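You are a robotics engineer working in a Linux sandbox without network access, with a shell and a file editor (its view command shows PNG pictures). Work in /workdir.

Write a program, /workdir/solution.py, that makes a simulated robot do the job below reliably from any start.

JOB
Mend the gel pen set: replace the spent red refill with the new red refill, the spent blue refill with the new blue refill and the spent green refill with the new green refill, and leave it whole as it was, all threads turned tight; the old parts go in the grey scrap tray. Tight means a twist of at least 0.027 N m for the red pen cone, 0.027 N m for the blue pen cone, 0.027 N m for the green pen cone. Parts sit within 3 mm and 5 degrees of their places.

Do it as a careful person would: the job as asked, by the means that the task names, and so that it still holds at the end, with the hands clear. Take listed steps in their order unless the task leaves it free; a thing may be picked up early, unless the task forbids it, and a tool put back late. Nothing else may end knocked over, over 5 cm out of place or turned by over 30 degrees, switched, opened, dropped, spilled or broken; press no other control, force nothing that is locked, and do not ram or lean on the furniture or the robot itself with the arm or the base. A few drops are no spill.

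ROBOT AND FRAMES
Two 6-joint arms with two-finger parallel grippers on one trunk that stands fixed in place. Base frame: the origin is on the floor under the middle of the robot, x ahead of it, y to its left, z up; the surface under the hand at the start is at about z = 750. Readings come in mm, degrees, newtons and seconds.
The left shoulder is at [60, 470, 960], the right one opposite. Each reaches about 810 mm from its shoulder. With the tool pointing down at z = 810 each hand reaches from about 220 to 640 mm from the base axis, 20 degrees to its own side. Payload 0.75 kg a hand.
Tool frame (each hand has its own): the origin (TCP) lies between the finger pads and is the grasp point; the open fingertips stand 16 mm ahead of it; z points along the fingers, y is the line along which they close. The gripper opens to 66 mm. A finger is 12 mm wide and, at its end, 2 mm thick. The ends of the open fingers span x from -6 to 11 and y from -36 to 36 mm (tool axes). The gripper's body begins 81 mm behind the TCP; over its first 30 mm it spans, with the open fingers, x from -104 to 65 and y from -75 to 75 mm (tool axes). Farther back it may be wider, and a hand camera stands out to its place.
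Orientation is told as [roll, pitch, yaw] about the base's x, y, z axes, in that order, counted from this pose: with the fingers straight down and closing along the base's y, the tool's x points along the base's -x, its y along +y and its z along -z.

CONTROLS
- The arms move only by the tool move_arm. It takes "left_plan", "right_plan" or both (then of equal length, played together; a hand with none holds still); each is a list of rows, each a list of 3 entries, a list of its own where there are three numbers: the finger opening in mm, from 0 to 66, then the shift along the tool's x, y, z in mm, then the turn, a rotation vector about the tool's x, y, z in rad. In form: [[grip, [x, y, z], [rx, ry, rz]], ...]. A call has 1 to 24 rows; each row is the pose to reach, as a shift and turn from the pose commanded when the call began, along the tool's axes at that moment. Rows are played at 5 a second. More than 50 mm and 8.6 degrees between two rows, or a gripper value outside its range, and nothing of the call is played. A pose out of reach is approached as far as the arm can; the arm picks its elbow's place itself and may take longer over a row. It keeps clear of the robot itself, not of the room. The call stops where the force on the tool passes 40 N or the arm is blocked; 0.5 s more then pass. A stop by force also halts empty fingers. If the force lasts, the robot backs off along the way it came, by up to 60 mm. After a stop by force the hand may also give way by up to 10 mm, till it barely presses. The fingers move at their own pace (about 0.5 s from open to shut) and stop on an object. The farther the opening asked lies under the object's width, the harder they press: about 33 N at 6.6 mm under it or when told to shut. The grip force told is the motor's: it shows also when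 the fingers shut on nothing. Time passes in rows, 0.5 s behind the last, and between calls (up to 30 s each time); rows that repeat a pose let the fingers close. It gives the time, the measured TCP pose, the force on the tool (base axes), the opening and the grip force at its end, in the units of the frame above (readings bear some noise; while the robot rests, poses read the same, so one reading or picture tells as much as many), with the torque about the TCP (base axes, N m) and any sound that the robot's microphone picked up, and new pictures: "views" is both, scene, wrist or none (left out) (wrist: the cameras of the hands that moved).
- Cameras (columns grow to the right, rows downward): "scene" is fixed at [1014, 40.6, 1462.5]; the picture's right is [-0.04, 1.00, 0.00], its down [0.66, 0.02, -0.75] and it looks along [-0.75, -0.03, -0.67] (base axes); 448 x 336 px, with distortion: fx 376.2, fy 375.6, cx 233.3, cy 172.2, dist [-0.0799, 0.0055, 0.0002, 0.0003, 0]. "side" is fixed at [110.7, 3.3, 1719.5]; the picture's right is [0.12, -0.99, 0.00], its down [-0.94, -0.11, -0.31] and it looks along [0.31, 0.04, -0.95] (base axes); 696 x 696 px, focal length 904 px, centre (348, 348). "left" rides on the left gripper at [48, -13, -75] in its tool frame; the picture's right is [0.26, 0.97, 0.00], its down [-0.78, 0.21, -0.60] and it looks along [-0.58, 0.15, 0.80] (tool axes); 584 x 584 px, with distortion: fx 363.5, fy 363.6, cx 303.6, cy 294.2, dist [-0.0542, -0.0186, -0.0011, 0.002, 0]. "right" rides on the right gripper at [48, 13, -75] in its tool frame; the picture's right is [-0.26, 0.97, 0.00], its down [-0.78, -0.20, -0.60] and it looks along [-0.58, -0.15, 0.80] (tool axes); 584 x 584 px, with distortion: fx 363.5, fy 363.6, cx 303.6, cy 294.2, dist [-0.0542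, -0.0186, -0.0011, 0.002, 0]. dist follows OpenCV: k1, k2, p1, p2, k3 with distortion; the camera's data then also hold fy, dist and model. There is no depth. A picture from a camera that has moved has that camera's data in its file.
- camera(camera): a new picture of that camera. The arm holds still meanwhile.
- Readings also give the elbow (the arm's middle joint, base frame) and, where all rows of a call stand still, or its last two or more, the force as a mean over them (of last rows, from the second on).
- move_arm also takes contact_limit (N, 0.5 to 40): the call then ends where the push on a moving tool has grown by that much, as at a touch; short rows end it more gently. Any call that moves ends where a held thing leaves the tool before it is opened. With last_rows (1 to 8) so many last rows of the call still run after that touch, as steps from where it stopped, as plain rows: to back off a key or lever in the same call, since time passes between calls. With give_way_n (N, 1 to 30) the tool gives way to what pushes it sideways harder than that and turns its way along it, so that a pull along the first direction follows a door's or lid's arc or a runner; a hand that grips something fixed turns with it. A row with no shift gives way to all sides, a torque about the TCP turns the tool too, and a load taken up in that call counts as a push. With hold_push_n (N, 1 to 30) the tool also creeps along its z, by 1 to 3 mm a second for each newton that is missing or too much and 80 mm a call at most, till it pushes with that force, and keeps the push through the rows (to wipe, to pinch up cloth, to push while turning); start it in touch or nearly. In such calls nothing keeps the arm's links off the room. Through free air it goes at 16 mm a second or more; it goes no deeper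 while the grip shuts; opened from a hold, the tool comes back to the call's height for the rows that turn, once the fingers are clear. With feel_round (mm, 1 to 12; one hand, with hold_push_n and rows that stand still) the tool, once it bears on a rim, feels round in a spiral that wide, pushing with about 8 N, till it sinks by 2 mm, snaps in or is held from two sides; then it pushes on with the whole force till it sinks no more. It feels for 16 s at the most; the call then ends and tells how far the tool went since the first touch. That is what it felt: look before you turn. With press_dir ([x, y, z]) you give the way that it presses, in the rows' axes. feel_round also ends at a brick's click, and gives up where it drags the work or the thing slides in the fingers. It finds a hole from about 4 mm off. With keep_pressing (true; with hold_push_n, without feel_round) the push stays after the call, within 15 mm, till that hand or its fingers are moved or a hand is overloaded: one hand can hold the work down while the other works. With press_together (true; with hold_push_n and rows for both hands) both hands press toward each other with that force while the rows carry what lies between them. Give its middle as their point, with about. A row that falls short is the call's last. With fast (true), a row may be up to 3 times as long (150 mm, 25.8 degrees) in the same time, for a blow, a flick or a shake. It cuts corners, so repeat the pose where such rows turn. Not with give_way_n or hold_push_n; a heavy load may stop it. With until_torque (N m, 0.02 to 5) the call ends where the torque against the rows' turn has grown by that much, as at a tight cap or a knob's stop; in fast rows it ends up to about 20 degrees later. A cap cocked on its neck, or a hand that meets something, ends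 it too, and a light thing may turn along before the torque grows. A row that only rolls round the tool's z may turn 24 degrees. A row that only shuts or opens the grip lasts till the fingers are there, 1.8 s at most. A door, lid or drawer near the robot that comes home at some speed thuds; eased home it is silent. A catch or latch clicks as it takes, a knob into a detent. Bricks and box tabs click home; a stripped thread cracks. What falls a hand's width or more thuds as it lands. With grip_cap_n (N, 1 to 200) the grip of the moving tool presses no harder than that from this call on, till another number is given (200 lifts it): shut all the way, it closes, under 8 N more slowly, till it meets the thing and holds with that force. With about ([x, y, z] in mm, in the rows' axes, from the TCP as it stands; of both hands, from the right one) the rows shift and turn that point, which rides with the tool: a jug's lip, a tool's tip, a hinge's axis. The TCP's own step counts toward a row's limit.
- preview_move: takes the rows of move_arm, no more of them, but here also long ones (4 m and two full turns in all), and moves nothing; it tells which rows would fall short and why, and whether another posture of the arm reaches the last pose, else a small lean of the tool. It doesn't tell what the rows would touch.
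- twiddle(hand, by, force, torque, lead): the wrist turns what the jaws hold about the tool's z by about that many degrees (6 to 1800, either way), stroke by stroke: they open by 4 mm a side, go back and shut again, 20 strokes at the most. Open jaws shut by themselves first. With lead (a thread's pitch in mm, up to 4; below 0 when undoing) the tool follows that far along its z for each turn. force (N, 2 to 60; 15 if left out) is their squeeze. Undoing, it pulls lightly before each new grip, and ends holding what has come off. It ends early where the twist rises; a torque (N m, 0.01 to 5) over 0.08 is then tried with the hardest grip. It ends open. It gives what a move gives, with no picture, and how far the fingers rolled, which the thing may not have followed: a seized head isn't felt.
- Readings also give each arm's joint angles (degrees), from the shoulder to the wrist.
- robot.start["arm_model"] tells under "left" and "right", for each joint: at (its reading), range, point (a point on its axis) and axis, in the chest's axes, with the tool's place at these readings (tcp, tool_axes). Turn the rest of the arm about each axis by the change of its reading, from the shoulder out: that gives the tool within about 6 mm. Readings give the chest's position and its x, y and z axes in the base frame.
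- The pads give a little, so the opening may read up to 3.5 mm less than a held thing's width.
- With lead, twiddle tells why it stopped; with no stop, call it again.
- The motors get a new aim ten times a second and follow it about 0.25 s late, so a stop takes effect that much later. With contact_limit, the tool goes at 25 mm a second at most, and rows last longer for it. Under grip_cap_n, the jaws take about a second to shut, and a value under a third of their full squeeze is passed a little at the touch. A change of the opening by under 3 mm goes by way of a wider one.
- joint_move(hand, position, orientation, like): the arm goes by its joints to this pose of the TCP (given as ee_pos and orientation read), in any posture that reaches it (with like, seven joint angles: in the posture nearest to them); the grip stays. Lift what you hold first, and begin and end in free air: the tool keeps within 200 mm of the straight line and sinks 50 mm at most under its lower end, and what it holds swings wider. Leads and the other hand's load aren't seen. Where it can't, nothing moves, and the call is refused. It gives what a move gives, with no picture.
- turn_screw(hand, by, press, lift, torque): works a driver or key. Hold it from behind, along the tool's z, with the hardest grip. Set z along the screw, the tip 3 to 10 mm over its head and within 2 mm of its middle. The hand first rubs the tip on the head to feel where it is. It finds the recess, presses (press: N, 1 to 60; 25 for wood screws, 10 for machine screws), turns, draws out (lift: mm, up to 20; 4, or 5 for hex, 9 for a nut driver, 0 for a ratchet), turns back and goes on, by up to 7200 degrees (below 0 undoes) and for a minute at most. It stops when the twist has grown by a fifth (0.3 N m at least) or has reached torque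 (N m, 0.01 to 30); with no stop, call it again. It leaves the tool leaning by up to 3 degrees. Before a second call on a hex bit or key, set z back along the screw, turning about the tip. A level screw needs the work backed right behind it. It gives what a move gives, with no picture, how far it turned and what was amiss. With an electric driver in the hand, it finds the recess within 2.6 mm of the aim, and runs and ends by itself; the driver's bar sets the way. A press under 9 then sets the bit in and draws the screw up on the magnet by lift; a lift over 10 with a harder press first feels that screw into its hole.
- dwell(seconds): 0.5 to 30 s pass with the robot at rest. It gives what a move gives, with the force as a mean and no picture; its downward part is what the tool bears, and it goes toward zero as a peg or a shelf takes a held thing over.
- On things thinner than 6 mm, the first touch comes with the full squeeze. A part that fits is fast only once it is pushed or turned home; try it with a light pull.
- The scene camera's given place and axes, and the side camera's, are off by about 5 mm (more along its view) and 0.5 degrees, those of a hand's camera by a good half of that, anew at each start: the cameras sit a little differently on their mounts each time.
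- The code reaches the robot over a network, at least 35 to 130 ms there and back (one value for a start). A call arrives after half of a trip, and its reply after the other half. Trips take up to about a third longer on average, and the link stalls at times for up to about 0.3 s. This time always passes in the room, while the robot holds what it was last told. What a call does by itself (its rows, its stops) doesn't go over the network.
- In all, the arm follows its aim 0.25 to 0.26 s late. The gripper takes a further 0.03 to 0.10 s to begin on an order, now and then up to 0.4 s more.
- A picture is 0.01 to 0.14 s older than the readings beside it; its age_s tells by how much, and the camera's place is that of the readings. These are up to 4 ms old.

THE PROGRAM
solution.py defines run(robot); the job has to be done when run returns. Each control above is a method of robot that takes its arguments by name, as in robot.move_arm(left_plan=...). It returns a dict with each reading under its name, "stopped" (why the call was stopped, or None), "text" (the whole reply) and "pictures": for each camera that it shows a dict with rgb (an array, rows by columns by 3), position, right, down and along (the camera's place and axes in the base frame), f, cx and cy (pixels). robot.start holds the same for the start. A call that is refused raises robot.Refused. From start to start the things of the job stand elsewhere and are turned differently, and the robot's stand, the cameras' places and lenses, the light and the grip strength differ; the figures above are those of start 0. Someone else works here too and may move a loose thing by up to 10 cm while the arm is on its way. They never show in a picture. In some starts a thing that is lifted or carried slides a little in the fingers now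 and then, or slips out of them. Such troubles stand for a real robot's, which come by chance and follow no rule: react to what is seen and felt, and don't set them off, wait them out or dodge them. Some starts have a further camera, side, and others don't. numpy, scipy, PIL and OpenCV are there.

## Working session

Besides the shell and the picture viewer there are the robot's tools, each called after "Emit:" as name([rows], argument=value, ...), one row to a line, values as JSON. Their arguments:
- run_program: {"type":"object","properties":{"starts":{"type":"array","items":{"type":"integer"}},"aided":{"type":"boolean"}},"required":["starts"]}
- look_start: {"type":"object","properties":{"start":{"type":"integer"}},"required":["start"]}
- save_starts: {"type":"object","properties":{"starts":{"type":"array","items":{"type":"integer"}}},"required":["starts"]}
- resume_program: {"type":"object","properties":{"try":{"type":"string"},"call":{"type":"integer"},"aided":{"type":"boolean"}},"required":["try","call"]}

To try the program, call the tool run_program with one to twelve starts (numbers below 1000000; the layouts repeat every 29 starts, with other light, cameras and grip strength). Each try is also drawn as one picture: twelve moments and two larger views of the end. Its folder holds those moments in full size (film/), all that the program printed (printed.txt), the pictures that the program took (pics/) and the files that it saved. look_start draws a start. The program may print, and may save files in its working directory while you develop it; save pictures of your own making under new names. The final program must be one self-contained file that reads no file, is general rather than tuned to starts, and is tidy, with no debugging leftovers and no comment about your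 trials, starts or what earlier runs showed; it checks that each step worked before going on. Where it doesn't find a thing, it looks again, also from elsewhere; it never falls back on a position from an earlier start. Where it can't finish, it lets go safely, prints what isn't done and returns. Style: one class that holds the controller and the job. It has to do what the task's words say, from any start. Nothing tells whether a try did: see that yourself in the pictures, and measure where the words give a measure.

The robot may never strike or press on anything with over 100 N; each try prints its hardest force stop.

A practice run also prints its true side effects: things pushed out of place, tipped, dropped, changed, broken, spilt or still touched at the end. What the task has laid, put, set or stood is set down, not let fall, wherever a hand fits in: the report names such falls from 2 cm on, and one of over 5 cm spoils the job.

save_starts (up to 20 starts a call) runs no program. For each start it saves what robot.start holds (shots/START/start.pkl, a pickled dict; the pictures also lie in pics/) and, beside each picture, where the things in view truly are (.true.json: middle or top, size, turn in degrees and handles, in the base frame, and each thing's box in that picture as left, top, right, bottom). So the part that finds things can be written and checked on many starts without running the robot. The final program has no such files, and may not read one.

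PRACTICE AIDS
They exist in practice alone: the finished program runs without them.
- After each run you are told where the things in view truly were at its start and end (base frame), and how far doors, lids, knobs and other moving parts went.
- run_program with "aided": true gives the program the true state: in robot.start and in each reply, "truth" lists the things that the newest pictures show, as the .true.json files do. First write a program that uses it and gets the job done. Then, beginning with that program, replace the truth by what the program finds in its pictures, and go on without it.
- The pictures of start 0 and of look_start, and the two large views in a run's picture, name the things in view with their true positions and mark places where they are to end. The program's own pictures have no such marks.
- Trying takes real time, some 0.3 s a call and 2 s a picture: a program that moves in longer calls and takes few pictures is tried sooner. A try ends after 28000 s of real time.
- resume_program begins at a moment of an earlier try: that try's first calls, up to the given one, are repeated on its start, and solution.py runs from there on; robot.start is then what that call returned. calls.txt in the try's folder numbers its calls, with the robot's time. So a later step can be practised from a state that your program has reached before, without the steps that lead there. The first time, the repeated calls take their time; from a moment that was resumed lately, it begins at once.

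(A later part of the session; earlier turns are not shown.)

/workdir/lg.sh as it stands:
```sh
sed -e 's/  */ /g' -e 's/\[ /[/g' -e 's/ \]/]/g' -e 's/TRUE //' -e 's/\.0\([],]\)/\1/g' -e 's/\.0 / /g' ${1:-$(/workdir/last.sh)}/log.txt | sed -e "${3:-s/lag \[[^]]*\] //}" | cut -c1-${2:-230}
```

```bash
cd /workdir && sed -n 900,1350p pen.py
```

```text
        def sunk():
            return self.mouth(name)[2] - self.point(name, 0)[2]

        for attempt in range(12):
            R, p = aim(5)
            self.move(hand, R, p + 5 * EZ, p, step=5)
            aside = turn(EZ * 2.4 * attempt) @ EX * tolerance * min(attempt // 3, 2)
            for ease in (1.0, 1.4):
                self.expect(hands, name, others, 6)
                foot = self.relative(name, hand)[1]
                if not self.steer(hand, foot, self.mouth(name) + aside, (tolerance * ease, tolerance * ease, 2.0), above=4.5):
                    break
            deep = depth > 8
            self.sink(hand, foot, (5 if deep else depth + 2) - sunk(), force)
            if deep and sunk() > 1.5:
                self.move(hand, *aim(-depth), step=4, learn=False)
            self.check_held(hand, name, hands, others)
            if sunk() > depth / 2:
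                return
            if deep and self.push(hand) > force:
                self.may_have_slid(name, 1.0, 0.3)
                self.assume(name, 0 * EZ, EZ, self.mouth(name)[2], 0.8, others[0])
        raise RuntimeError(f"the {name} does not go into place")

    # the barrel and the spent refill, in the right hand
    def level(self, colour):
        """Axes of the right tool for gripping a pen in the stand from the side."""
        return tool_axes(azimuth_of(self.hole(colour) - SHOULDER["right"]) - 23, 82)

    def watch(self, colour):
        self.go("left", tool_axes(-60, 25), self.hole(colour) + [-45, 105, 150], 66)

    def come_beside(self, colour):
        """Bring the open right fingers round a barrel in the stand, unless they are there."""
        barrel, R = colour + " barrel", self.level(colour)
        if np.linalg.norm(self.pose("right")[1] + R @ PADS - self.point(barrel, 82)) < 15:
            return
        back = unit(R[:, 2] * [-1, -1, 0])
        self.rest("left")
        self.go("right", R, self.point(barrel, 82) + back * 70 + 110 * EZ, 26)
        self.move("right", R, self.point(barrel, 92) + back * 70, self.point(barrel, 92) + back * 45)
        self.loosen("stand", self.spread([1.5, 1.5, 0], [0, 0, 0.5]))
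        self.expect(["right"], barrel, self.landmarks())
        self.move("right", R, self.point(barrel, 82) - R @ PADS, step=15)

    def grip_barrel(self, colour):
        barrel = colour + " barrel"
        self.come_beside(colour)
        self.expect(["right"], barrel, self.landmarks())
        self.close_on("right", PADS, barrel, 82, tolerance=(1.2, 0.9, 1.5))
        self.hold("right", barrel, 82)

    def lift_barrel(self, barrel):
        """Lift the held barrel over the stand's top, and draw it back from between the pens."""
        (R, p), foot = self.pose("right"), self.point(barrel, 0)
        self.standing, p = None, p + max(STAND + 16 - foot[2], 0) * EZ
        self.move("right", R, p, step=12)
        require(self.holds("right", barrel), f"the {barrel} has left the fingers")
        back = foot[0] + 75 - self.hole(barrel.split()[0])[0]
        if back > 5:
            self.move("right", R, p - back * EX)

    def to_work(self, colour):
        """Stand the held barrel upright on the board, which then takes the pushes of the left hand."""
        barrel = colour + " barrel"
        self.rise("left")
        if np.linalg.norm((self.point(barrel, 0) - self.work)[:2]) > 20:
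            self.rest("left")
            self.lift_barrel(barrel)
            R, p = self.carrying("right", barrel, HOLDING, self.work)
            self.move("right", R, p + 55 * EZ, p + 14 * EZ)
        for _ in range(3):
            self.standing = None
            if self.set_down("right", *self.carrying("right", barrel, HOLDING, self.work)):
                self.may_have_slid(barrel, max(0.3, abs(self.point(barrel, 0)[2] - BOARD) - 2), 0.3)
                self.standing = barrel
            self.travel(self.work, None if self.parts("left") else 22)
            self.check_held("right", barrel, HANDS, least=6)
            if self.standing and self.pose(barrel)[0][2, 2] > np.cos(np.radians(3)):
                break
        require(self.standing, f"the {barrel} does not reach the board")

    def put_back(self, colour):
        barrel = colour + " barrel"
        self.rest("left")
        self.lift_barrel(barrel)
        R, p = self.carrying("right", barrel, self.level(colour), self.hole(colour) + 20 * EZ)
        self.move("right", R, p - 75 * EX, p)
        self.watch(colour)
        self.loosen("stand", self.spread([1.5, 1.5, 0], [0, 0, 0.5]))
        self.check_held("right", barrel, HANDS, self.landmarks(), 8)
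        self.expect(["left"], "stand", [barrel] + self.landmarks(), 20)
        self.seat("right", barrel, self.level(colour), ["left"], self.landmarks(), 0.8, 12)
        self.set_down("right", *self.carrying("right", barrel, self.level(colour), self.hole(colour) - 37 * EZ))
        self.check_held("right", barrel, ["left"], self.landmarks())
        require(self.point(barrel, 0)[2] < STAND - 31, f"the {barrel} sticks in its hole")
        self.fingers("right", 20)
        self.set_home(barrel, self.spread([0.7, 0.7, 0.1], [1.0, 1.0, 0]))
        self.expect(HANDS, barrel, self.landmarks())

    def draw_spent(self, colour):
        barrel, spent, R = colour + " barrel", colour + " spent", self.level(colour)
        self.come_beside(colour)
        self.watch(colour)
        self.move("right", R, self.point(spent, 120) - R @ PINCH, step=15)
        self.expect(HANDS, barrel, self.landmarks() + [spent])
        self.close_on("right", PINCH, spent, 120, tolerance=(1.5, 1.0, 1.0))
        self.hold("right", spent, 120)
        R, p = self.pose("right")
        for height, step in ((20, 5), (135, 12)):
            self.move("right", R, p + height * EZ, step=step)
            require(self.holds("right", spent), f"the {spent} has left the fingers")
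        self.set_home(barrel, self.spread([0.7, 0.7, 0.1], [1.0, 1.0, 0]))
        self.expect(["left"], barrel, self.landmarks())
        self.move("right", R, p + 155 * EZ, p + 155 * EZ - 70 * EX)

    def scrap(self, colour):
        spent = colour + " spent"
        self.rest("left")
        self.find_tray(self.point("tray", 0))
        Rt, pt = self.pose("tray")
        along = Rt[:, 0] * np.sign(Rt[:, 0] @ (pt - SHOULDER["right"]))
        foot = pt - 64 * along + Rt[:, 1] * HOLE[colour] * 0.18 + 11 * EZ
        R, p = self.carrying("right", spent, tool_axes(azimuth_of(along)), foot, along)
        self.swing("right", R, p + 180 * EZ)
        for height, step in ((45, 30), (0, 10)):
            self.move("right", R, p + height * EZ, step=step)
            wood = self.tray_floor(self.view("right")) > self.grey + 0.1
            require(wood.sum() <= 0.2 * len(wood), "the scrap tray is not where it was")
        require(self.holds("right", spent), f"the {spent} has left the fingers")
        self.fingers("right", 14)
        self.attach(spent, "tray", self.spread(0, 0))
        self.rise("right")

    # cap, cone and new refill, in the left hand
    def travel(self, place, grip=None, axes=UPRIGHT):
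        """Bring the left hand high over a place."""
        self.go("left", axes, np.r_[place[:2], self.safe_height("left")], grip)

    def come_over(self, name, height, others, roll=0):
        """Bring the open left fingertips from above round an upright part, to a height along it."""
        self.travel(self.point(name, 0), 22)
        self.move("left", UPRIGHT, self.point(name, height + 50) - UPRIGHT @ TIPS)
        self.loosen(name, self.spread([1.5, 1.5, 0], 0) * (not others))
        self.expect(["left"], name, others)
        R = UPRIGHT @ turn(np.radians(roll) * EZ)
        if roll:
            self.roll(roll, 22)
            self.expect(["left"], name, others)
        self.move("left", R, self.point(name, height + 16) - R @ TIPS, self.point(name, height + 2) - R @ TIPS, step=12)
        self.expect(HANDS if others else ["left"], name, others)

    def pull_off(self, name, height, lift):
        """Lift the gripped cap or cone off its barrel."""
        barrel, (R, p) = self.parent(name), self.pose("left")
        self.hold("left", name, height)
        self.standing = None
        self.move("left", R, p + lift * EZ, step=6, learn=False)
        self.check_held("left", name, HANDS, [barrel])
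        if self.relative(name, barrel)[1][2] < 130:
            self.move("left", R, p, step=6, learn=False)
            self.fingers("left", 22)
            raise RuntimeError(f"the {name} does not come off")

    def park(self, colour):
        """Stand what the left hand holds on the board."""
        name = self.parts("left")[0]
        spot = self.spots[name] if name in self.spots else self.clear_spot(PARKING[name.split()[1]], 32)
        self.travel(spot)
        self.move("left", *self.carrying("left", name, UPRIGHT, spot + (60 if name in self.spots else 18) * EZ))
        self.check_held("left", name, ["left"])
        R, p = self.carrying("left", name, UPRIGHT, spot)
        require(self.set_down("left", R, p), f"the {name} does not reach the board")
        axes, foot = self.pose(name)
        self.fingers("left", 22)
        self.add(name, None, turn(EZ * np.radians(azimuth_of(axes[:, 0]))), np.r_[foot[:2], BOARD], self.spread([1.5, 1.5, 0.3], [0, 0, 10]))
        self.move("left", R, p + 40 * EZ)
        self.expect(["left"], name)

    def pick(self, name, height, force):
        """Take a part that stands on the board, unless it is held already."""
        if self.parent(name) is None:
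            self.come_over(name, height, [])
            self.close_on("left", TIPS, name, height, force)
            self.hold("left", name, height)
            R, p = self.pose("left")
            self.move("left", R, p + 20 * EZ, step=8)
            self.check_held("left", name, ["left"])

    def bring_over(self, name, barrel, height, axes):
        self.travel(self.point(barrel, 0), axes=axes)
        self.move("left", *self.carrying("left", name, axes, self.point(barrel, height + 6), self.pose(barrel)[0][:, 2]), step=8)
        self.check_held("left", name, HANDS, [barrel])
        self.steer("left", self.relative(name, "left")[1], self.point(barrel, height), (1.0, 1.0, 2.5))

    def roll(self, degrees, grip, rise=0.0, **options):
        """Move the left fingers, then roll the wrist about the line through the fingertips' grip point."""
        arm = self.arm["left"]
        path = [self.relax("left")] * 2 if grip != arm["grip"] else [arm["aim"]]
        R0, p0, _ = forward("left", path[0])
        n = int(np.ceil(abs(degrees) / 23))
        for k in np.arange(1, n + 1) / n:
            R = R0 @ turn(np.radians(degrees) * k * EZ)
            path.append(inverse("left", R, p0 + (R0 - R) @ TIPS + rise * k * EZ, path[-1]))
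        if grip == arm["grip"]:
            return self.play("left", path[1:], **options)
        return self.play("left", path, [arm["grip"]] + [grip] * (n + 1), **options)

    def wind(self, colour, degrees):
        """Keep track of the cone's height as it is turned on or off."""
        cone = colour + " cone"
        self.wound[colour] = max(self.wound[colour] + degrees, 0)
        self.set_home(cone, self.spread([0.1, 0.1, 0.6], 0))
        self.nodes[cone]["p"] = (SEAT["cone"] + max(THREAD - self.wound[colour], 0) * LEAD) * EZ
        require(self.holds("left", cone), f"the {cone} has left the fingers")

    def twist(self):
        """The torque that the left wrist bears about its tool, in N m."""
        arm, torques = self.arm["left"], []
        for _ in range(5):
            self.read(self.robot.dwell(seconds=0.5))
            torques.append(-arm["torque"] @ forward("left", arm["q"])[0][:, 2] / 1000)
        return np.mean(torques)

    def uncap(self, colour):
        cap = colour + " cap"
        self.come_over(cap, 22, [colour + " barrel"])
        self.close_on("left", TIPS, cap, 22)
        self.pull_off(cap, 22, 42)

    def uncone(self, colour):
        barrel, cone = colour + " barrel", colour + " cone"
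        self.come_over(cone, 6, [barrel], 300)
        for stroke in range(3):
            if stroke:
                self.roll(300, 23)
                self.expect(["left"], cone, [barrel])
            self.close_on("left", TIPS, cone, 6, TWIST_GRIP)
            self.roll(-300, 0, 300 * LEAD)
            self.wind(colour, -300)
        self.expect(HANDS, cone, [barrel])
        self.fingers("left", 0)
        self.pull_off(cone, 6, 28)

    def fetch_refill(self, colour):
        refill = colour + " refill"
        block = [name for name in self.parts(None) if name.endswith("refill") and name not in self.lost]
        R = tool_axes(azimuth_of(self.point(refill, 0) - SHOULDER["left"]), 13)
        self.go("left", R, self.point(refill, 185) - R @ PINCH, 18)
        self.loosen(refill, self.spread([1.5, 1.5, 0], 0))
        self.expect(["left"], refill, block, 15)
        self.move("left", R, self.point(refill, 135) - R @ PINCH)
        self.expect(["left"], refill, block, 15)
        self.move("left", R, self.point(refill, 109.5) - R @ PINCH, step=10)
        self.expect(["left"], refill, least=15)
        self.spots[refill] = self.point(refill, 0)
        self.close_on("left", PINCH, refill, 109)
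        self.hold("left", refill, 109)
        R, p = self.pose("left")
        self.move("left", R, p + 45 * EZ, step=10)
        self.move("left", R, p + 155 * EZ)
        self.check_held("left", refill, ["left"])

    def insert(self, colour):
        refill, barrel = colour + " refill", colour + " barrel"
        axes = tool_axes(azimuth_of(self.work - SHOULDER["left"]), 13)
        self.swing("left", *self.carrying("left", refill, axes, self.point(barrel, 148)))
        self.check_held("left", refill, HANDS, [barrel])
        self.seat("left", refill, axes, HANDS, [barrel], 0.5, 12)
        for above in (62, 32, 8):
            R, p = self.carrying("left", refill, axes, self.mouth(refill), self.pose(barrel)[0][:, 2])
            Rp, pp = self.relative(refill, "left")
            p = p + self.pose(barrel)[0][:, 2] * (above - (PINCH - pp) @ Rp[:, 2])
            self.move("left", R, p, step=8, learn=False)
            if above > 8:
                self.check_held("left", refill, HANDS, [barrel])
        self.fingers("left", 16)
        self.set_home(refill, self.spread([0.3, 0.3, 0.5], 0))
        self.move("left", R, p + 45 * EZ, step=12)
        self.expect(HANDS, refill, [barrel], 4)

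    def cone_on(self, colour):
        barrel, cone = colour + " barrel", colour + " cone"
        self.pick(cone, 5.5, TWIST_GRIP)
        self.bring_over(cone, barrel, 140, UPRIGHT)
        self.seat("left", cone, UPRIGHT, HANDS, [barrel], 0.7, 5, 4.0)
        self.wind(colour, -self.wound[colour])

    def tighten(self, colour):
        """Turn the cone on until the wrist feels it stop, then on till the pads slip, and measure the twist."""
        barrel, cone, arm = colour + " barrel", colour + " cone", self.arm["left"]
        if not self.holds("left", cone):
            self.come_over(cone, 5.5, [barrel])
        signs = 0
        for stroke in range(6):
            if not self.holds("left", cone):
                self.close_on("left", TIPS, cone, 5.5, TWIST_GRIP + 2 * max(stroke - 2, 0))
            start, twist = arm["q"][5], 0.0
            if self.wound[colour] < 450:
                self.roll(300, 0, -300 * LEAD)
            else:
                signs += self.roll(200, 0, -120 * LEAD, until_torque=0.02)
                for _ in range(2):
                    self.roll(45, 0)
                    twist = self.twist()
                    signs += twist > TIGHT + FRICTION
                    if twist > TIGHT + FRICTION and signs > 1:
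                        break
            turned = np.degrees(arm["q"][5] - start)
            self.wind(colour, turned)
            self.roll(-turned, 23)
            self.expect(HANDS, cone, [barrel])
            if twist > TIGHT + FRICTION and signs > 1:
                break
        self.standing = None
        if twist > TIGHT + FRICTION and signs > 1 and self.wound[colour] > THREAD:
            print(f"The {cone} is tight: the wrist felt {twist:.3f} N m after {self.wound[colour]:.0f} degrees.")
            self.fast.add(cone)
        else:
            self.uncone(colour)
            raise RuntimeError(f"the {cone} did not screw home")

    def clip_axes(self, colour):
        """Axes of the left tool that turn the held cap's clip to where it was on the barrel."""
        clip = self.pose(colour + " barrel")[0].T @ UPRIGHT @ self.relative(colour + " cap", "left")[0][:, 0]
        return turn(EZ * np.radians(np.clip(-azimuth_of(clip), -40, 25))) @ UPRIGHT

    def cap_on(self, colour):
        barrel, cap = colour + " barrel", colour + " cap"
        self.pick(cap, 22, 200)
        axes = self.clip_axes(colour)
        self.bring_over(cap, barrel, 136, axes)
        if np.linalg.norm(turn_of(axes.T @ self.clip_axes(colour))) > 0.07:
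            axes = self.clip_axes(colour)
            self.bring_over(cap, barrel, 136, axes)
        self.sounds = ""
        self.seat("left", cap, axes, HANDS, [barrel], 0.7, 4, 9.0)
        R, p = self.carrying("left", cap, axes, self.point(barrel, SEAT["cap"]), self.pose(barrel)[0][:, 2])
        if "snap" not in self.sounds:
            self.set_down("left", R, p, 20.0, until="snap")
        self.fingers("left", 22)
        self.set_home(cap, self.spread([0.1, 0.1, 0.3 if "snap" in self.sounds else 2], 0))
        self.move("left", R, p + 55 * EZ)
        require("snap" in self.sounds, f"the {cap} does not snap on")
        self.fast.add(cap)
        self.expect(["left"], cap, [barrel])

    # the job
    def recover(self, colour):
        """Get empty hands clear, and find again whatever has moved or has left the fingers."""
        for hand in HANDS:
            for name in self.parts(hand):
                if not self.holds(hand, name):
                    offset = self.point(name, 0) - self.mouth(name)
                    if np.hypot(*offset[:2]) < 8 and offset[2] < (20 if name.endswith(("cap", "cone")) else 3):
                        self.set_home(name, self.spread([0.3, 0.3, 1.5], 0))
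                    else:
                        self.attach(name, None, self.spread(0, 0))
                        self.lost.add(name)
            if not self.parts(hand):
                self.fingers(hand, max(self.arm[hand]["grip"], 22))
            if colour + " barrel" not in self.parts(hand):
                self.rest(hand)
        self.standing = None
        view = self.overlook("left", self.point("stand", 0))
        self.loosen("stand", self.spread([2, 2, 0], [0, 0, 1]))
        if not self.sees([(view, self.landmarks())], "stand", 35):
            self.find_stand("left", self.point("stand", 0), True)
        for name in self.parts(None):
            if name.startswith(colour) and name.split()[1] in PROFILE:
                near = self.point(name, 0)
                self.loosen(name, self.spread([2, 2, 0], 0))
                if self.sees([(self.overlook("left", near), [name])], name, 14) or self.find_part(name, near):
                    self.lost.discard(name)
        self.shaken = False

    def next_step(self, colour, giving_up):
        """The step that a pen needs next, told from where its parts are; None when there is none."""
        barrel = colour + " barrel"
        fitted, left, right = ({name.split()[1] for name in self.parts(parent)} for parent in (barrel, "left", "right"))
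        if self.shaken:
            return self.recover
        if "spent" in right:
            return self.scrap
        if giving_up or any(name.startswith(colour) and not name.endswith("spent") for name in self.lost):
            step, needs = None, None
        elif "spent" in fitted:
            step, needs = self.uncap if "cap" in fitted else self.uncone if "cone" in fitted else self.draw_spent, None
        elif "refill" not in fitted:
            step, needs = self.insert if "refill" in left else self.fetch_refill, "refill"
        elif colour + " cone" not in self.fast:
            step, needs = self.tighten if "cone" in fitted else self.cone_on, "cone"
        elif colour + " cap" not in self.fast:
            step, needs = self.uncap if "cap" in fitted else self.cap_on, "cap"
        else:
            step, needs = None, None
        if left - {needs}:
            return self.park
        if step in (None, self.draw_spent):
            return self.put_back if right else step
        return step if self.standing else self.to_work if right else self.grip_barrel

    def mend(self, colour):
        """Work through the steps of one pen. After too many troubles, only put down what the hands hold."""
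        troubles = 0
        while step := self.next_step(colour, troubles > 8):
            try:
                step(colour)
            except (RuntimeError, self.robot.Refused) as trouble:
                print(f"Trouble with the {colour} pen: {str(trouble).replace('spent', 'spent refill')}.")
                troubles, self.shaken = troubles + 1, True
                require(troubles < 13, f"the {colour} pen cannot be put down")

    def let_go(self):
        """Lower what the hands still hold onto whatever lies beneath, and open them."""
        for hand in HANDS:
            try:
                for name in self.parts(hand):
                    R, p = self.pose(hand)
                    self.set_down(hand, R, p - 3 * EZ, most=self.point(name, 0)[2] - BOARD + 10)
                    self.attach(name, None, self.spread(0, 0))
                self.fingers(hand, max(self.arm[hand]["grip"], 22))
                self.rest(hand)
            except (RuntimeError, self.robot.Refused) as trouble:
                print(f"The {hand} hand does not get clear: {trouble}.")

    def undone(self, colour):
        barrel = colour + " barrel"
        if colour + " refill" not in self.nodes:
            return ["nothing is done"]
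        checks = {"the spent refill is not in the tray": self.parent(colour + " spent") == "tray",
                  "the new refill is not in the pen": self.parent(colour + " refill") == barrel,
                  "the cone is not tight": colour + " cone" in self.fast, "the cap is not snapped on": colour + " cap" in self.fast,
                  "the pen is not in the stand": self.parent(barrel) == "stand"}
        return [fault for fault, done in checks.items() if not done]

    def run(self):
        try:
            self.survey()
            for colour in COLOURS:
                self.mend(colour)
        except Exception as trouble:
            print(f"Stopping: {trouble}.")
        self.let_go()
        for colour in COLOURS:
            print(f"The {colour} pen: {'; '.join(self.undone(colour)) or 'mended'}.")


def run(robot):
    PenMender(robot).run()
```

```bash
cd /workdir && cat dbg.py full.py ov.py u.py step.sh peck.sh why.sh traytest.py
```

```text
import numpy as np, cv2, pickle, time, sys, traceback, builtins
from PIL import Image
import pen
from pen import *
np.set_printoptions(precision=2,suppress=True,linewidth=220)
LOG=open('log.txt','w',buffering=1) if '/runs/' in __import__('os').getcwd() else sys.stdout
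def log(*a): builtins.print(*a,file=LOG)
def both(*a):
    log('PRINT',*a); builtins.print(*a)
    if sys.exc_info()[0] not in (None,RuntimeError): log(traceback.format_exc())
pen.print=both
def node_of(k):
    w=k.split()
    return w[1]+' spent' if w[0]=='spent' else w[1]+' refill' if w[0]=='new' else 'tray' if 'tray' in k else 'stand' if k=='pen stand' else k.replace(' pen','')
SAVE=LOG is not sys.stdout
def overlay(s,view):
    im=cv2.resize(np.clip(view['rgb']*1.4,0,255).astype(np.uint8),None,fx=2,fy=2,interpolation=cv2.INTER_CUBIC)
    for v,name,(rows,off,found,nrm,u),dil in s.seen:
        if v is view:
            for uu,o,f,n in zip(u,off,found,nrm):
                cv2.circle(im,tuple(np.int32(uu*2+1)),1,(255,255,0) if f and abs(o-dil)<1 else (0,255,255),-1)
                if f and abs(o-dil)>=1: cv2.circle(im,tuple(np.int32((uu+o*n)*2+1)),1,(255,0,255),-1)
    return Image.fromarray(im)
def summary(s):
    return ' '.join(f"{v['camera'][0].upper()}:{name[0]+name.split()[-1][:4] if ' ' in name else name[:4]} {int((m[2]&(abs(m[1]-dil)<1)).sum())}/{len(m[1])}" for v,name,m,dil in s.seen if len(m[1])>3)
class Counter:
    def __init__(s,r): s.r=r; s.n=0; s.start=r.start; s.Refused=r.Refused
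    def __getattr__(s,k):
        def f(**a):
            out=getattr(s.r,k)(**a); s.n+=1; return out
        return f
SKIP=('robot','seen','reply','last','multi')
class Dbg:
    nfit=0; nmark=0; last=None; multi=None; colour=''
    def mark(s,label):
        log('MARK',label,'call',s.robot.n)
        d={k:v for k,v in s.__dict__.items() if k not in SKIP}; d['reply']={k:v for k,v in s.reply.items() if k!='pictures'}
        pickle.dump((d,s.robot.n),open(f'state_{label}.pkl','wb'))
    @classmethod
    def resume(c,robot,run,label):
        s=c.__new__(c); d,n=pickle.load(open(f'/workdir/runs/{run}/state_{label}.pkl','rb')); s.__dict__.update(d); s.robot=Counter(robot); s.robot.n=n; return s
    def dump(s,sights):
        s.nfit+=1
        if SAVE: pickle.dump(({k:v for k,v in s.__dict__.items() if k not in SKIP},[({**v,'rgb':v['rgb'].astype(np.uint8)},n) for v,n in sights],s.reply.get('truth')),open(f'fit{s.nfit:03d}.pkl','wb'))
    def fit(s,sights):
        again=sights is s.last; s.last=sights
        if not again: s.dump(sights)
        a=super().fit(sights)
        if s.multi is not None: s.multi.append(a)
        if not again:
            log(f'  fit{s.nfit:03d}',summary(s)); s.tr(*a)
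        return a
    def check_held(s,hand,name,*a,**k):
        s.multi=[]; old=dict(s.nodes[name])
        try: return super().check_held(hand,name,*a,**k)
        finally:
            c=[sum(v for k,v in m.items() if k in [name]+s.top(name)) for m in s.multi]; s.multi=None; n=s.nodes[name]
            if c:
                slide=(n['p']-PADS)@n['R'][:,2]-(old['p']-PADS)@old['R'][:,2]; piv=np.degrees(turn_of(n['R']@old['R'].T)[1])
                other=max(c[1:])*0.9-5>c[0]
                log('  held',name,c,'slide %.1f pivot %.1f'%(slide,piv),'OTHERGUESS' if other else '')
                if other: s.tr(name)
    def tray_floor(s,view):
        s.dump([(view,[])]); w=super().tray_floor(view); log(f'  tray{s.nfit:03d}',len(w),np.percentile(w,[10,50,80,100]) if len(w) else ''); return w
    def seat(s,hand,name,*a,**k):
        super().seat(hand,name,*a,**k); log('  seated',name,(s.point(name,0)-s.mouth(name)).round(1))
    def twist(s):
        t=super().twist(); log('  twist %.3f'%t); return t
    def tr(s,*names):
        for t in s.reply.get('truth') or []:
            n=node_of(t['name'])
            if n in names and n.startswith(s.colour) and s.colour and n in s.nodes:
                R,p=s.pose(n)
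                log('     TRUE',n,t.get('centre',t.get('top')),'y',t['yaw'],'t',t.get('tilt'),f"est mid {(p+R[:,2]*LENGTH[n.split()[1]]/2).round(1)} tilt {np.degrees(R[:2,2]).round(1)}"+(' yaw %.0f'%(azimuth_of(R[:,0])-90) if n.endswith('cap') else ''))
    def show(s,h,tag=''):
        a=s.arm[h];r=s.reply;R,p=s.pose(h)
        log(f"{s.robot.n:3d} {tag:7s}{h[0]} t{r['t']:6.1f} p",p.round(1),'lag',np.degrees(a['aim']-a['q']).round(1),'F',a['force'],'T',r[h+'_ft_torque'],'B %.1f'%s.bearing(h),'w',a['width'],r.get(h+'_grip_force'),(r['stopped'] or '')[:70],r.get('heard') or '')
    def play(s,h,*a,**k):
        f=sys._getframe(1)
        while f.f_code.co_name in('follow',): f=f.f_back
        try: return super().play(h,*a,**k)
        finally: s.show(h,f.f_code.co_name)
    def steer(s,h,local,goal,*a,**k):
        r=super().steer(h,local,goal,*a,**k); R,p=s.pose(h); log('    miss',(goal-p-R@local).round(1),'steps',r); return r

STEPS='survey grip_barrel to_work uncap uncone park put_back draw_spent scrap fetch_refill insert cone_on tighten cap_on recover let_go'.split()
def marked(cls):
    for n in STEPS:
        def f(s,*a,n=n,**k):
            if a: s.colour=a[0]
            log('==',n,*a)
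            try: return getattr(super(cls,s),n)(*a,**k)
            finally: s.nmark+=1; s.mark(f'{s.nmark:02d}_{n}')
        setattr(cls,n,f)
    return cls
@marked
class X(Dbg,PenMender): pass
import sys; sys.path.insert(0,'/workdir')
from dbg import *
def run(robot):
    X(Counter(robot)).run()
# ov.py run cols scale fit[:k]...
from u import *
import subprocess
fs=[]
for a in sys.argv[4:]:
    n,*k=a.split(':'); f=f'/tmp/x/fit{n}_{k[0] if k else 0}.png'; draw(f'runs/{sys.argv[1]}/fit{int(n):03d}.pkl',int(k[0]) if k else 0).save(f); fs.append(f)
subprocess.run(['python3','mont.py','m.png',sys.argv[2],sys.argv[3]]+fs)
import pickle,glob,sys
from dbg import *
def load(f):
    d,sights,truth=pickle.load(open(f,'rb')); s=PenMender.__new__(PenMender); s.__dict__.update(d)
    return s,[({**v,'rgb':v['rgb'].astype(np.float32)},n) for v,n in sights],truth
def draw(f,k=0,out=None):
    s,sights,truth=load(f); s.fit(sights); return overlay(s,sights[k][0])
# step.sh rundir step nth width sed
awk -v s="$2" -v k="$3" '/^== /{on=0; if($2==s){n++; if(n==k) on=1}} on' runs/$1/log.txt > /tmp/x/log.txt
/workdir/lg.sh /tmp/x ${4:-170} "s/lag \[[^]]*\] //;s/ T \[[^]]*\]//;s/ F \[[^]]*\]//;$5"
# peck.sh rundir step nth : condensed view
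./step.sh $1 $2 $3 150 | grep "TRUE\|miss\|held\|sink\|fit" | awk '/sink/{last=$0;next} {if(last){print last; last=""} print}' | sed 's/est mid//;s/TRUE//;s/  */ /g'
for d in /workdir/runs/$1_*; do echo "$(basename $d): $(grep -c '^==' $d/log.txt) steps, t$(grep -o ' t *[0-9.]* p' $d/log.txt | tail -1| tr -d ' tp') | $(grep -h '^PRINT\|Error' $d/log.txt | sed 's/PRINT //;s/ is tight: the wrist felt//;s/N m after //;s/ degrees//;s/The //;s/Trouble with the/!!/;s/ pen: mended/+/' | tr '\n' ' ' | cut -c1-900)"; done
from u import *
import json,os
class R: pass
for d in sorted(glob.glob('shots/*'),key=lambda d:int(d[6:]))[:int(sys.argv[1])]:
    r=R(); r.start=pickle.load(open(d+'/start.pkl','rb')); s=PenMender(r); out=[]
    tr=None
    for f in glob.glob(d+'/pics/*.true.json')+glob.glob(d+'/*.true.json'):
        j=json.load(open(f)); j=j if isinstance(j,list) else j.get('things')
        for t in j:
            if 'tray' in t['name'] and t.get('top'): tr=t['top']
    for cam in r.start['pictures']:
        if cam=='left': continue
        sc,pl,yaw=s.seek_tray(s.view(cam,r.start)); out.append('%s %.2f %s'%(cam,sc,(pl-np.array(tr[:2])).round() if tr else pl))
    print(d[6:],' | '.join(out),flush=True)
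```

```bash
cd /workdir && ./step.sh 035_start164 scrap 1 200; grep -n "tray" runs/035_start164/log.txt | head -20; grep -n "tray" runs/035_start168/log.txt | head -20; ls runs/035_start164/pics | head -20
```

```text
== scrap red
147 swing l t 173.2 p [300.6 262. 1012.8] B -4.5 w 66.1 0.1 
148 swing r t 176.8 p [272.4 -206. 1043.3] B -0.2 w 2.3 31.7 
 tray039 84 [-0.12 -0.12 -0.12 -0.11]
150 swing r t 180.7 p [466.6 -147. 959.9] B -0.5 w 2.3 31.8 
151 move r t 182.3 p [462.8 -141.6 830.9] B 2.7 w 2.3 32.3 
 tray040 47 [-0.1 -0.09 -0.09 0.55]
153 move r t 184 p [463.6 -143.9 783.7] B 2.4 w 2.3 32.4 
 tray041 34 [-0.1 -0.09 -0.08 -0.07]
155 fingersr t 185.4 p [463.2 -143.4 782.6] B -2.3 w 14.3 0.1 
156 move r t 187.4 p [474.2 -143.1 942.2] B -3.4 w 14.3 0.1 
MARK 11_scrap call 156
14:  tray008 84 [-0.12 -0.12 -0.12 -0.11]
223:  tray039 84 [-0.12 -0.12 -0.12 -0.11]
226:  tray040 47 [-0.1  -0.09 -0.09  0.55]
228:  tray041 34 [-0.1  -0.09 -0.08 -0.07]
732:  tray109 83 [-0.12 -0.11  0.11  0.13]
735:  tray110 46 [-0.11 -0.1  -0.1  -0.06]
737:  tray111 33 [-0.11 -0.1  -0.09 -0.01]
1265:  tray185 84 [-0.12 -0.11  0.1   0.13]
1268:  tray186 43 [-0.11 -0.1  -0.09 -0.  ]
1270:  tray187 33 [-0.11 -0.1  -0.09 -0.04]
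15:  tray008 84 [-0.12 -0.11 -0.11 -0.09]
211:  tray036 84 [-0.11 -0.11  0.15  0.16]
214:  tray037 46 [-0.11 -0.1  -0.09  0.1 ]
216:  tray038 35 [-0.09 -0.08 -0.07 -0.07]
729:  tray110 84 [-0.11 -0.1   0.15  0.16]
732:  tray111 44 [-0.1  -0.09 -0.08  0.22]
734:  tray112 34 [-0.09 -0.08 -0.07 -0.01]
1254:  tray184 84 [-0.12 -0.1   0.15  0.16]
1257:  tray185 43 [-0.11 -0.1  -0.09 -0.03]
1259:  tray186 30 [-0.1  -0.08 -0.06 -0.03]
000_left.json
000_left.png
000_right.json
000_right.png
000_scene.json
000_scene.png
000_side.json
000_side.png
002_left.json
002_left.png
005_left.json
005_left.png
006_left.json
006_left.png
007_left.json
007_left.png
011_right.json
011_right.png
013_right.json
013_right.png
```

```bash
cd /workdir && ./step.sh 035_start168 scrap 1 200; grep "MARK" runs/035_start168/log.txt | head -12; ls runs/035_start168/pics | grep png | awk -F_ '$1>125 && $1<165' | tr '\n' ' '; sed -n 130,150p runs/035_start168/calls.txt | cut -c1-150
```

```text
== scrap red
140 swing l t 175.8 p [299.7 262. 1011.1] B -1.9 w 65.7 0.1 
141 swing r t 179.9 p [270.8 -259.4 1045.3] B -0.6 w 2.5 25.8 
143 swing r t 182.4 p [259.4 -197.3 1034.1] B -0.9 w 2.5 26 
145 swing r t 185.3 p [260.8 -336.2 1041.5] B 0.7 w 2.5 26.2 
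 tray036 84 [-0.11 -0.11 0.15 0.16]
147 swing r t 188.7 p [385.5 -189.6 960.5] B -1.4 w 2.5 25.7 
148 move r t 190.4 p [387.3 -192.7 833.3] B 1.7 w 2.5 25.8 
 tray037 46 [-0.11 -0.1 -0.09 0.1]
150 move r t 192.2 p [387. -191.3 783.] B 3.8 w 2.6 26.5 
 tray038 35 [-0.09 -0.08 -0.07 -0.07]
152 fingersr t 193.8 p [386.1 -192.1 781.7] B -2.9 w 14.6 0.1 
153 move r t 195.9 p [396.9 -193.7 948.] B -3.7 w 14.6 0.1 
MARK 11_scrap call 153
MARK 01_survey call 13
MARK 02_grip_barrel call 22
MARK 03_to_work call 33
MARK 04_uncap call 43
MARK 05_park call 54
MARK 06_to_work call 63
MARK 07_uncone call 90
MARK 08_park call 101
MARK 09_put_back call 128
MARK 10_draw_spent call 138
MARK 11_scrap call 153
MARK 12_grip_barrel call 160
130_left.png 131_right.png 132_left.png 134_left.png 136_left.png 143_left.png 148_left.png 151_left.png 152_right.png 154_left.png 155_right.png 162_left.png 130 158.5 s camera
131 158.6 s camera
132 159.7 s move_arm
133 160.6 s move_arm
134 162.1 s move_arm
135 163.7 s move_arm
136 166.4 s move_arm
137 166.5 s camera
138 168.1 s move_arm
139 173.8 s move_arm
140 175.8 s move_arm
141 179.9 s move_arm
142 180.0 s camera
143 182.4 s move_arm
144 182.5 s camera
145 185.3 s move_arm
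146 185.4 s camera
147 188.7 s move_arm
148 190.4 s move_arm
149 190.5 s camera
150 192.2 s move_arm
```

```bash
cd /workdir && ls runs/035_start168/pics | grep png | sort | tail -n +30 | head -30 | tr '\n' ' '; cat mont.py
```

```text
097_left.png 1000_right.png 1009_left.png 1010_right.png 1020_left.png 1021_right.png 1023_left.png 1024_right.png 1026_left.png 1027_right.png 102_left.png 1031_left.png 1032_right.png 1036_left.png 1038_left.png 103_right.png 1043_left.png 1048_left.png 1049_right.png 1052_left.png 1053_right.png 1057_left.png 1058_right.png 1066_left.png 1067_right.png 1070_left.png 1071_right.png 1075_left.png 1076_right.png 107_left.png import sys,glob
from PIL import Image, ImageDraw
# mont.py out cols scale files...
out,cols,sc=sys.argv[1],int(sys.argv[2]),float(sys.argv[3]); fs=sys.argv[4:]
ims=[Image.open(f).convert('RGB') for f in fs]
w=int(max(i.width for i in ims)*sc);h=int(max(i.height for i in ims)*sc)
W=Image.new('RGB',(w*cols,h*((len(ims)+cols-1)//cols)))
for k,(i,f) in enumerate(zip(ims,fs)):
    i=i.resize((int(i.width*sc),int(i.height*sc)),Image.LANCZOS)
    ImageDraw.Draw(i).text((3,3),f.split('/')[-1],fill=(255,255,0))
    W.paste(i,(w*(k%cols),h*(k//cols)))
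W.save(out)
```

```bash
cd /workdir && ls runs/035_start168/pics | grep png | sort -n | awk -F_ '$1+0>=136 && $1+0<=175' | tr '\n' ' '; ls runs/035_start168/pics | wc -l
```

```text
136_left.png 143_left.png 148_left.png 151_left.png 152_right.png 154_left.png 155_right.png 162_left.png 168_right.png 170_right.png 173_right.png 680
```

```bash
cd /workdir && ls runs/035_start168/pics | grep png | sort -n | awk -F_ '$1+0>=160 && $1+0<=195' | tr '\n' ' '; P=runs/035_start168/pics; python3 mont.py m.png 3 0.8 $P/168_right.png $P/170_right.png $P/173_right.png $(ls $P/*_right.png | sort -t/ -k4 -n | awk -F/ '$4+0>173 && $4+0<182') $P/013_right.png
```

```text
162_left.png 168_right.png 170_right.png 173_right.png 176_right.png 178_right.png 184_right.png 186_right.png Traceback (most recent call last):
  File "/workdir/mont.py", line 5, in <module>
    ims=[Image.open(f).convert('RGB') for f in fs]
         ~~~~~~~~~~^^^
    fp = builtins.open(filename, "rb")
FileNotFoundError: [Errno 2] No such file or directory: 'runs/035_start168/pics/013_right.png'
```

View /workdir/m.png

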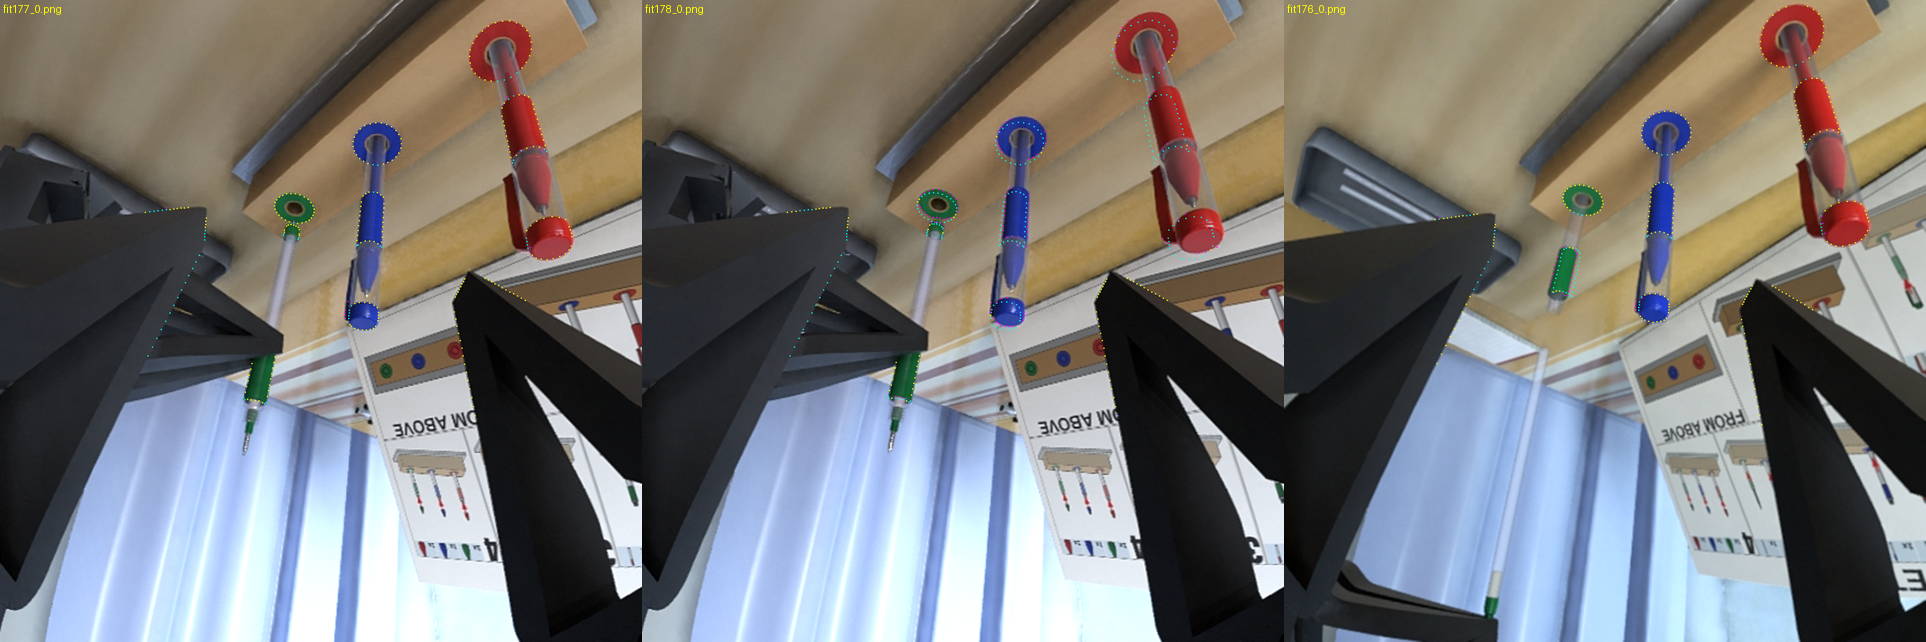

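```bash
cd /workdir && P=runs/035_start168/pics; ls $P | grep right.png | sort -n | head -4 | tr '\n' ' '; python3 mont.py m.png 3 0.8 $P/168_right.png $P/170_right.png $P/173_right.png $P/176_right.png $P/178_right.png $P/$(ls $P | grep right.png | sort -n | sed -n 3p)
```

```text
000_right.png 011_right.png 014_right.png 016_right.png 
```

View /workdir/m.png

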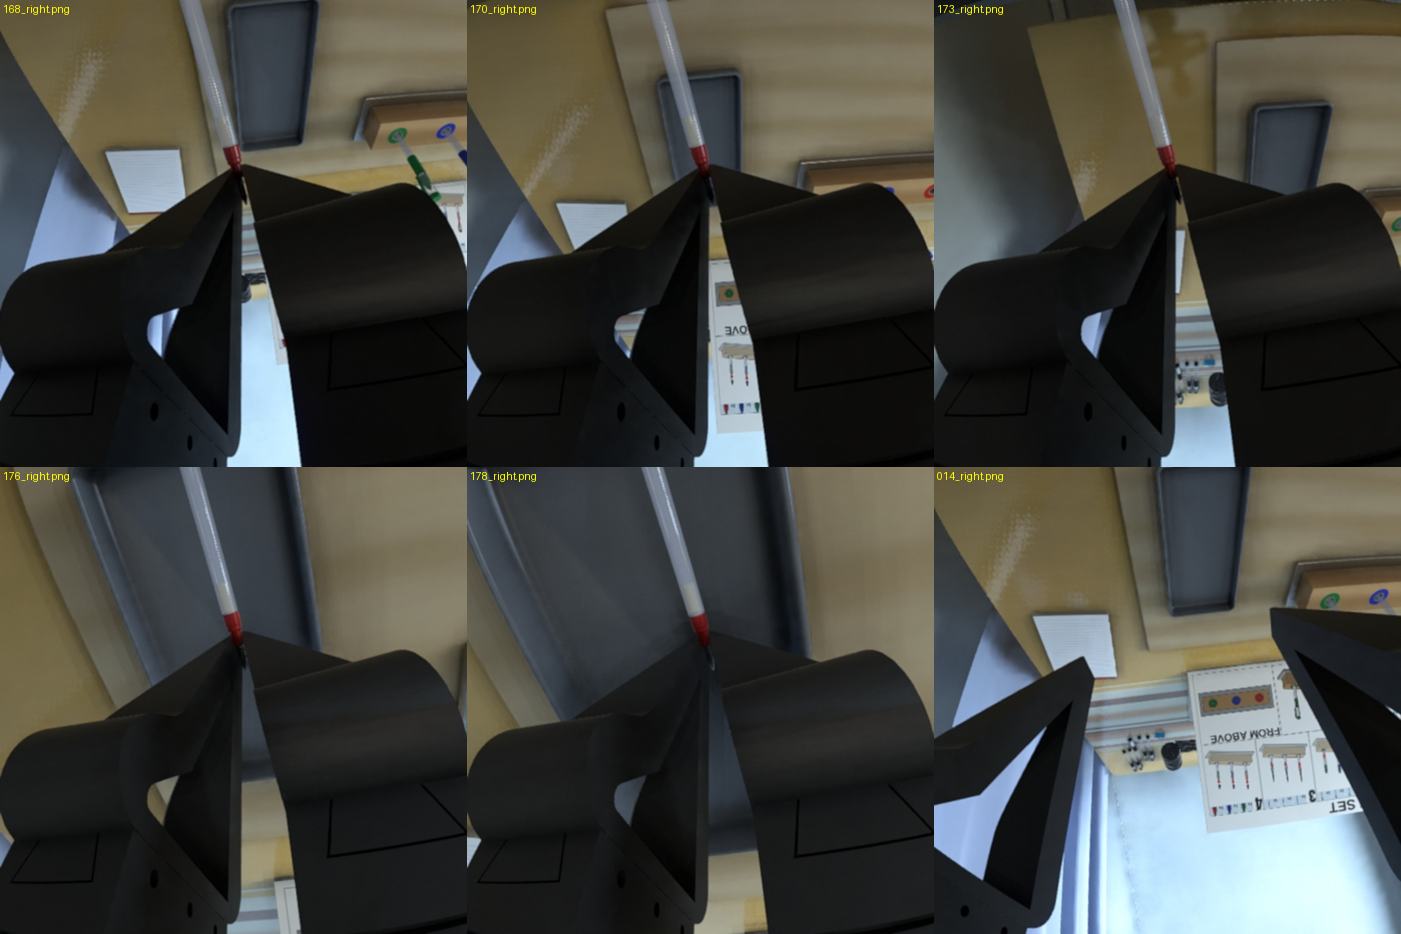

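```bash
cd /workdir && ./step.sh 035_start162 uncap 2 200 | tail -22; ./step.sh 035_start162 park 3 220; ./step.sh 035_start162 recover 1 200 | head
```

```text
== uncap blue
418 move l t 446.1 p [330.5 70.8 955.3] B 1 w 22.1 0.2 
 fit089 L:bcap 22/24 L:bbarr 9/37
 blue barrel [328, 73, 820] y -76 t 1 est mid [331.4 71. 819.2] tilt [-1. -1.5]
 blue cap [327, 70, 889] y -76 t 1 est mid [330.2 69.2 888.2] tilt [-1. -1.5] yaw -76
420 move l t 447.7 p [330.4 70.1 908.1] B 3.3 w 22.1 0.2 
 fit090 L:bcap 21/24 L:bbarr 14/39 R:bbarr 13/20
 blue barrel [328, 73, 820] y -76 t 1 est mid [331.2 71. 819.3] tilt [-0.9 -1.5]
 blue cap [327, 70, 889] y -76 t 1 est mid [330.1 69.2 888.3] tilt [-0.9 -1.5] yaw -76
423 move l t 448.7 p [330.2 71. 905.5] B 0.9 w 22.1 0.1 
 miss [-0.3 0. 0.3] steps 1
424 fingersl t 450.3 p [330.7 72. 905.6] B 0.3 w 11.4 32.9 
425 move l t 452.5 p [329.3 72.9 944.5] B -4.2 w 11.4 33.1 pop
 fit091 L:bcap 27/34 L:bbarr 20/37 R:bbarr 12/20
 blue barrel [326, 75, 821] y -75 t 2 est mid [330.2 73.3 820.6] tilt [-0.9 -1.8]
 blue cap [327, 71, 928] y -75 t 1 est mid [329.6 70.2 927.1] tilt [-0.2 -1.6] yaw -75
 held blue cap [27, 28, 27, 28, 23, 28, 30, 26, 23] slide -0.3 pivot 0.3 
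MARK 23_uncap call 427
== park blue
428 move l t 454.2 p [329.1 73.3 952.4] B -3.8 w 11.4 32.9 
429 swing l t 456.6 p [283.6 224.2 960.7] B 0.2 w 11.4 32.7 
430 move l t 458.2 p [283.7 227.2 811.4] B 4.5 w 11.4 32.3 
 fit092 L:bcap 22/34
 blue cap [281, 225, 794] y -76 t 0 est mid [283.8 224.5 793.8] tilt [0.1 0.] yaw -75
 held blue cap [22, 22, 22, 23, 5, 31, 29, 23, 22] slide 0.3 pivot -7.5 OTHERGUESS
 blue cap [281, 225, 794] y -76 t 0 est mid [283.7 226.1 794.6] tilt [0.6 -7.7] yaw -78
432 move l t 459.4 p [283.7 225.7 796.4] B 3.7 w 11.4 32.5 
433 move l t 460.1 p [283. 226.4 795.1] B 13 w 11.4 32.7 
434 fingersl t 461.5 p [283.1 226.3 795.1] B -1.1 w 22 0 
435 move l t 462.5 p [282.8 227.1 835.3] B -5.6 w 22 0.1 
 fit093 L:bcap 0/34
 blue cap [243, 205, 764] y 160 t 90 est mid [283.1 222.7 777.5] tilt [0. 0.] yaw -78
 fit094 L:bcap 0/34
 blue cap [243, 205, 764] y 160 t 90 est mid [283.1 222.7 777.5] tilt [0. 0.] yaw -78
MARK 24_park call 437
PRINT Trouble with the blue pen: the blue cap is not where it was.
== recover blue
438 fingersl t 463.8 p [283.3 227.2 835.3] B 1.6 w 22 0.1 
439 move l t 465.6 p [281.3 241.1 950.9] B -4.3 w 22 0.1 
440 swing l t 467.4 p [300.9 260.7 1006.1] B -0.9 w 22 0.1 
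441 swing l t 471.6 p [344.4 126.7 1040.5] B -1.1 w 22 0.2 
 fit095 L:stan 78/84 L:rbarr 28/34 L:rcap 11/14 L:gbarr 30/34 L:gcap 19/24
443 swing l t 473.7 p [258.8 274.5 1040.2] B 0.7 w 22 0.1 
 fit096 L:bcap 0/24
 blue cap [243, 205, 764] y 160 t 90 est mid [283.1 222.7 777.5] tilt [0. 0.] yaw -78
 fit097 L:bcap 11/24
```

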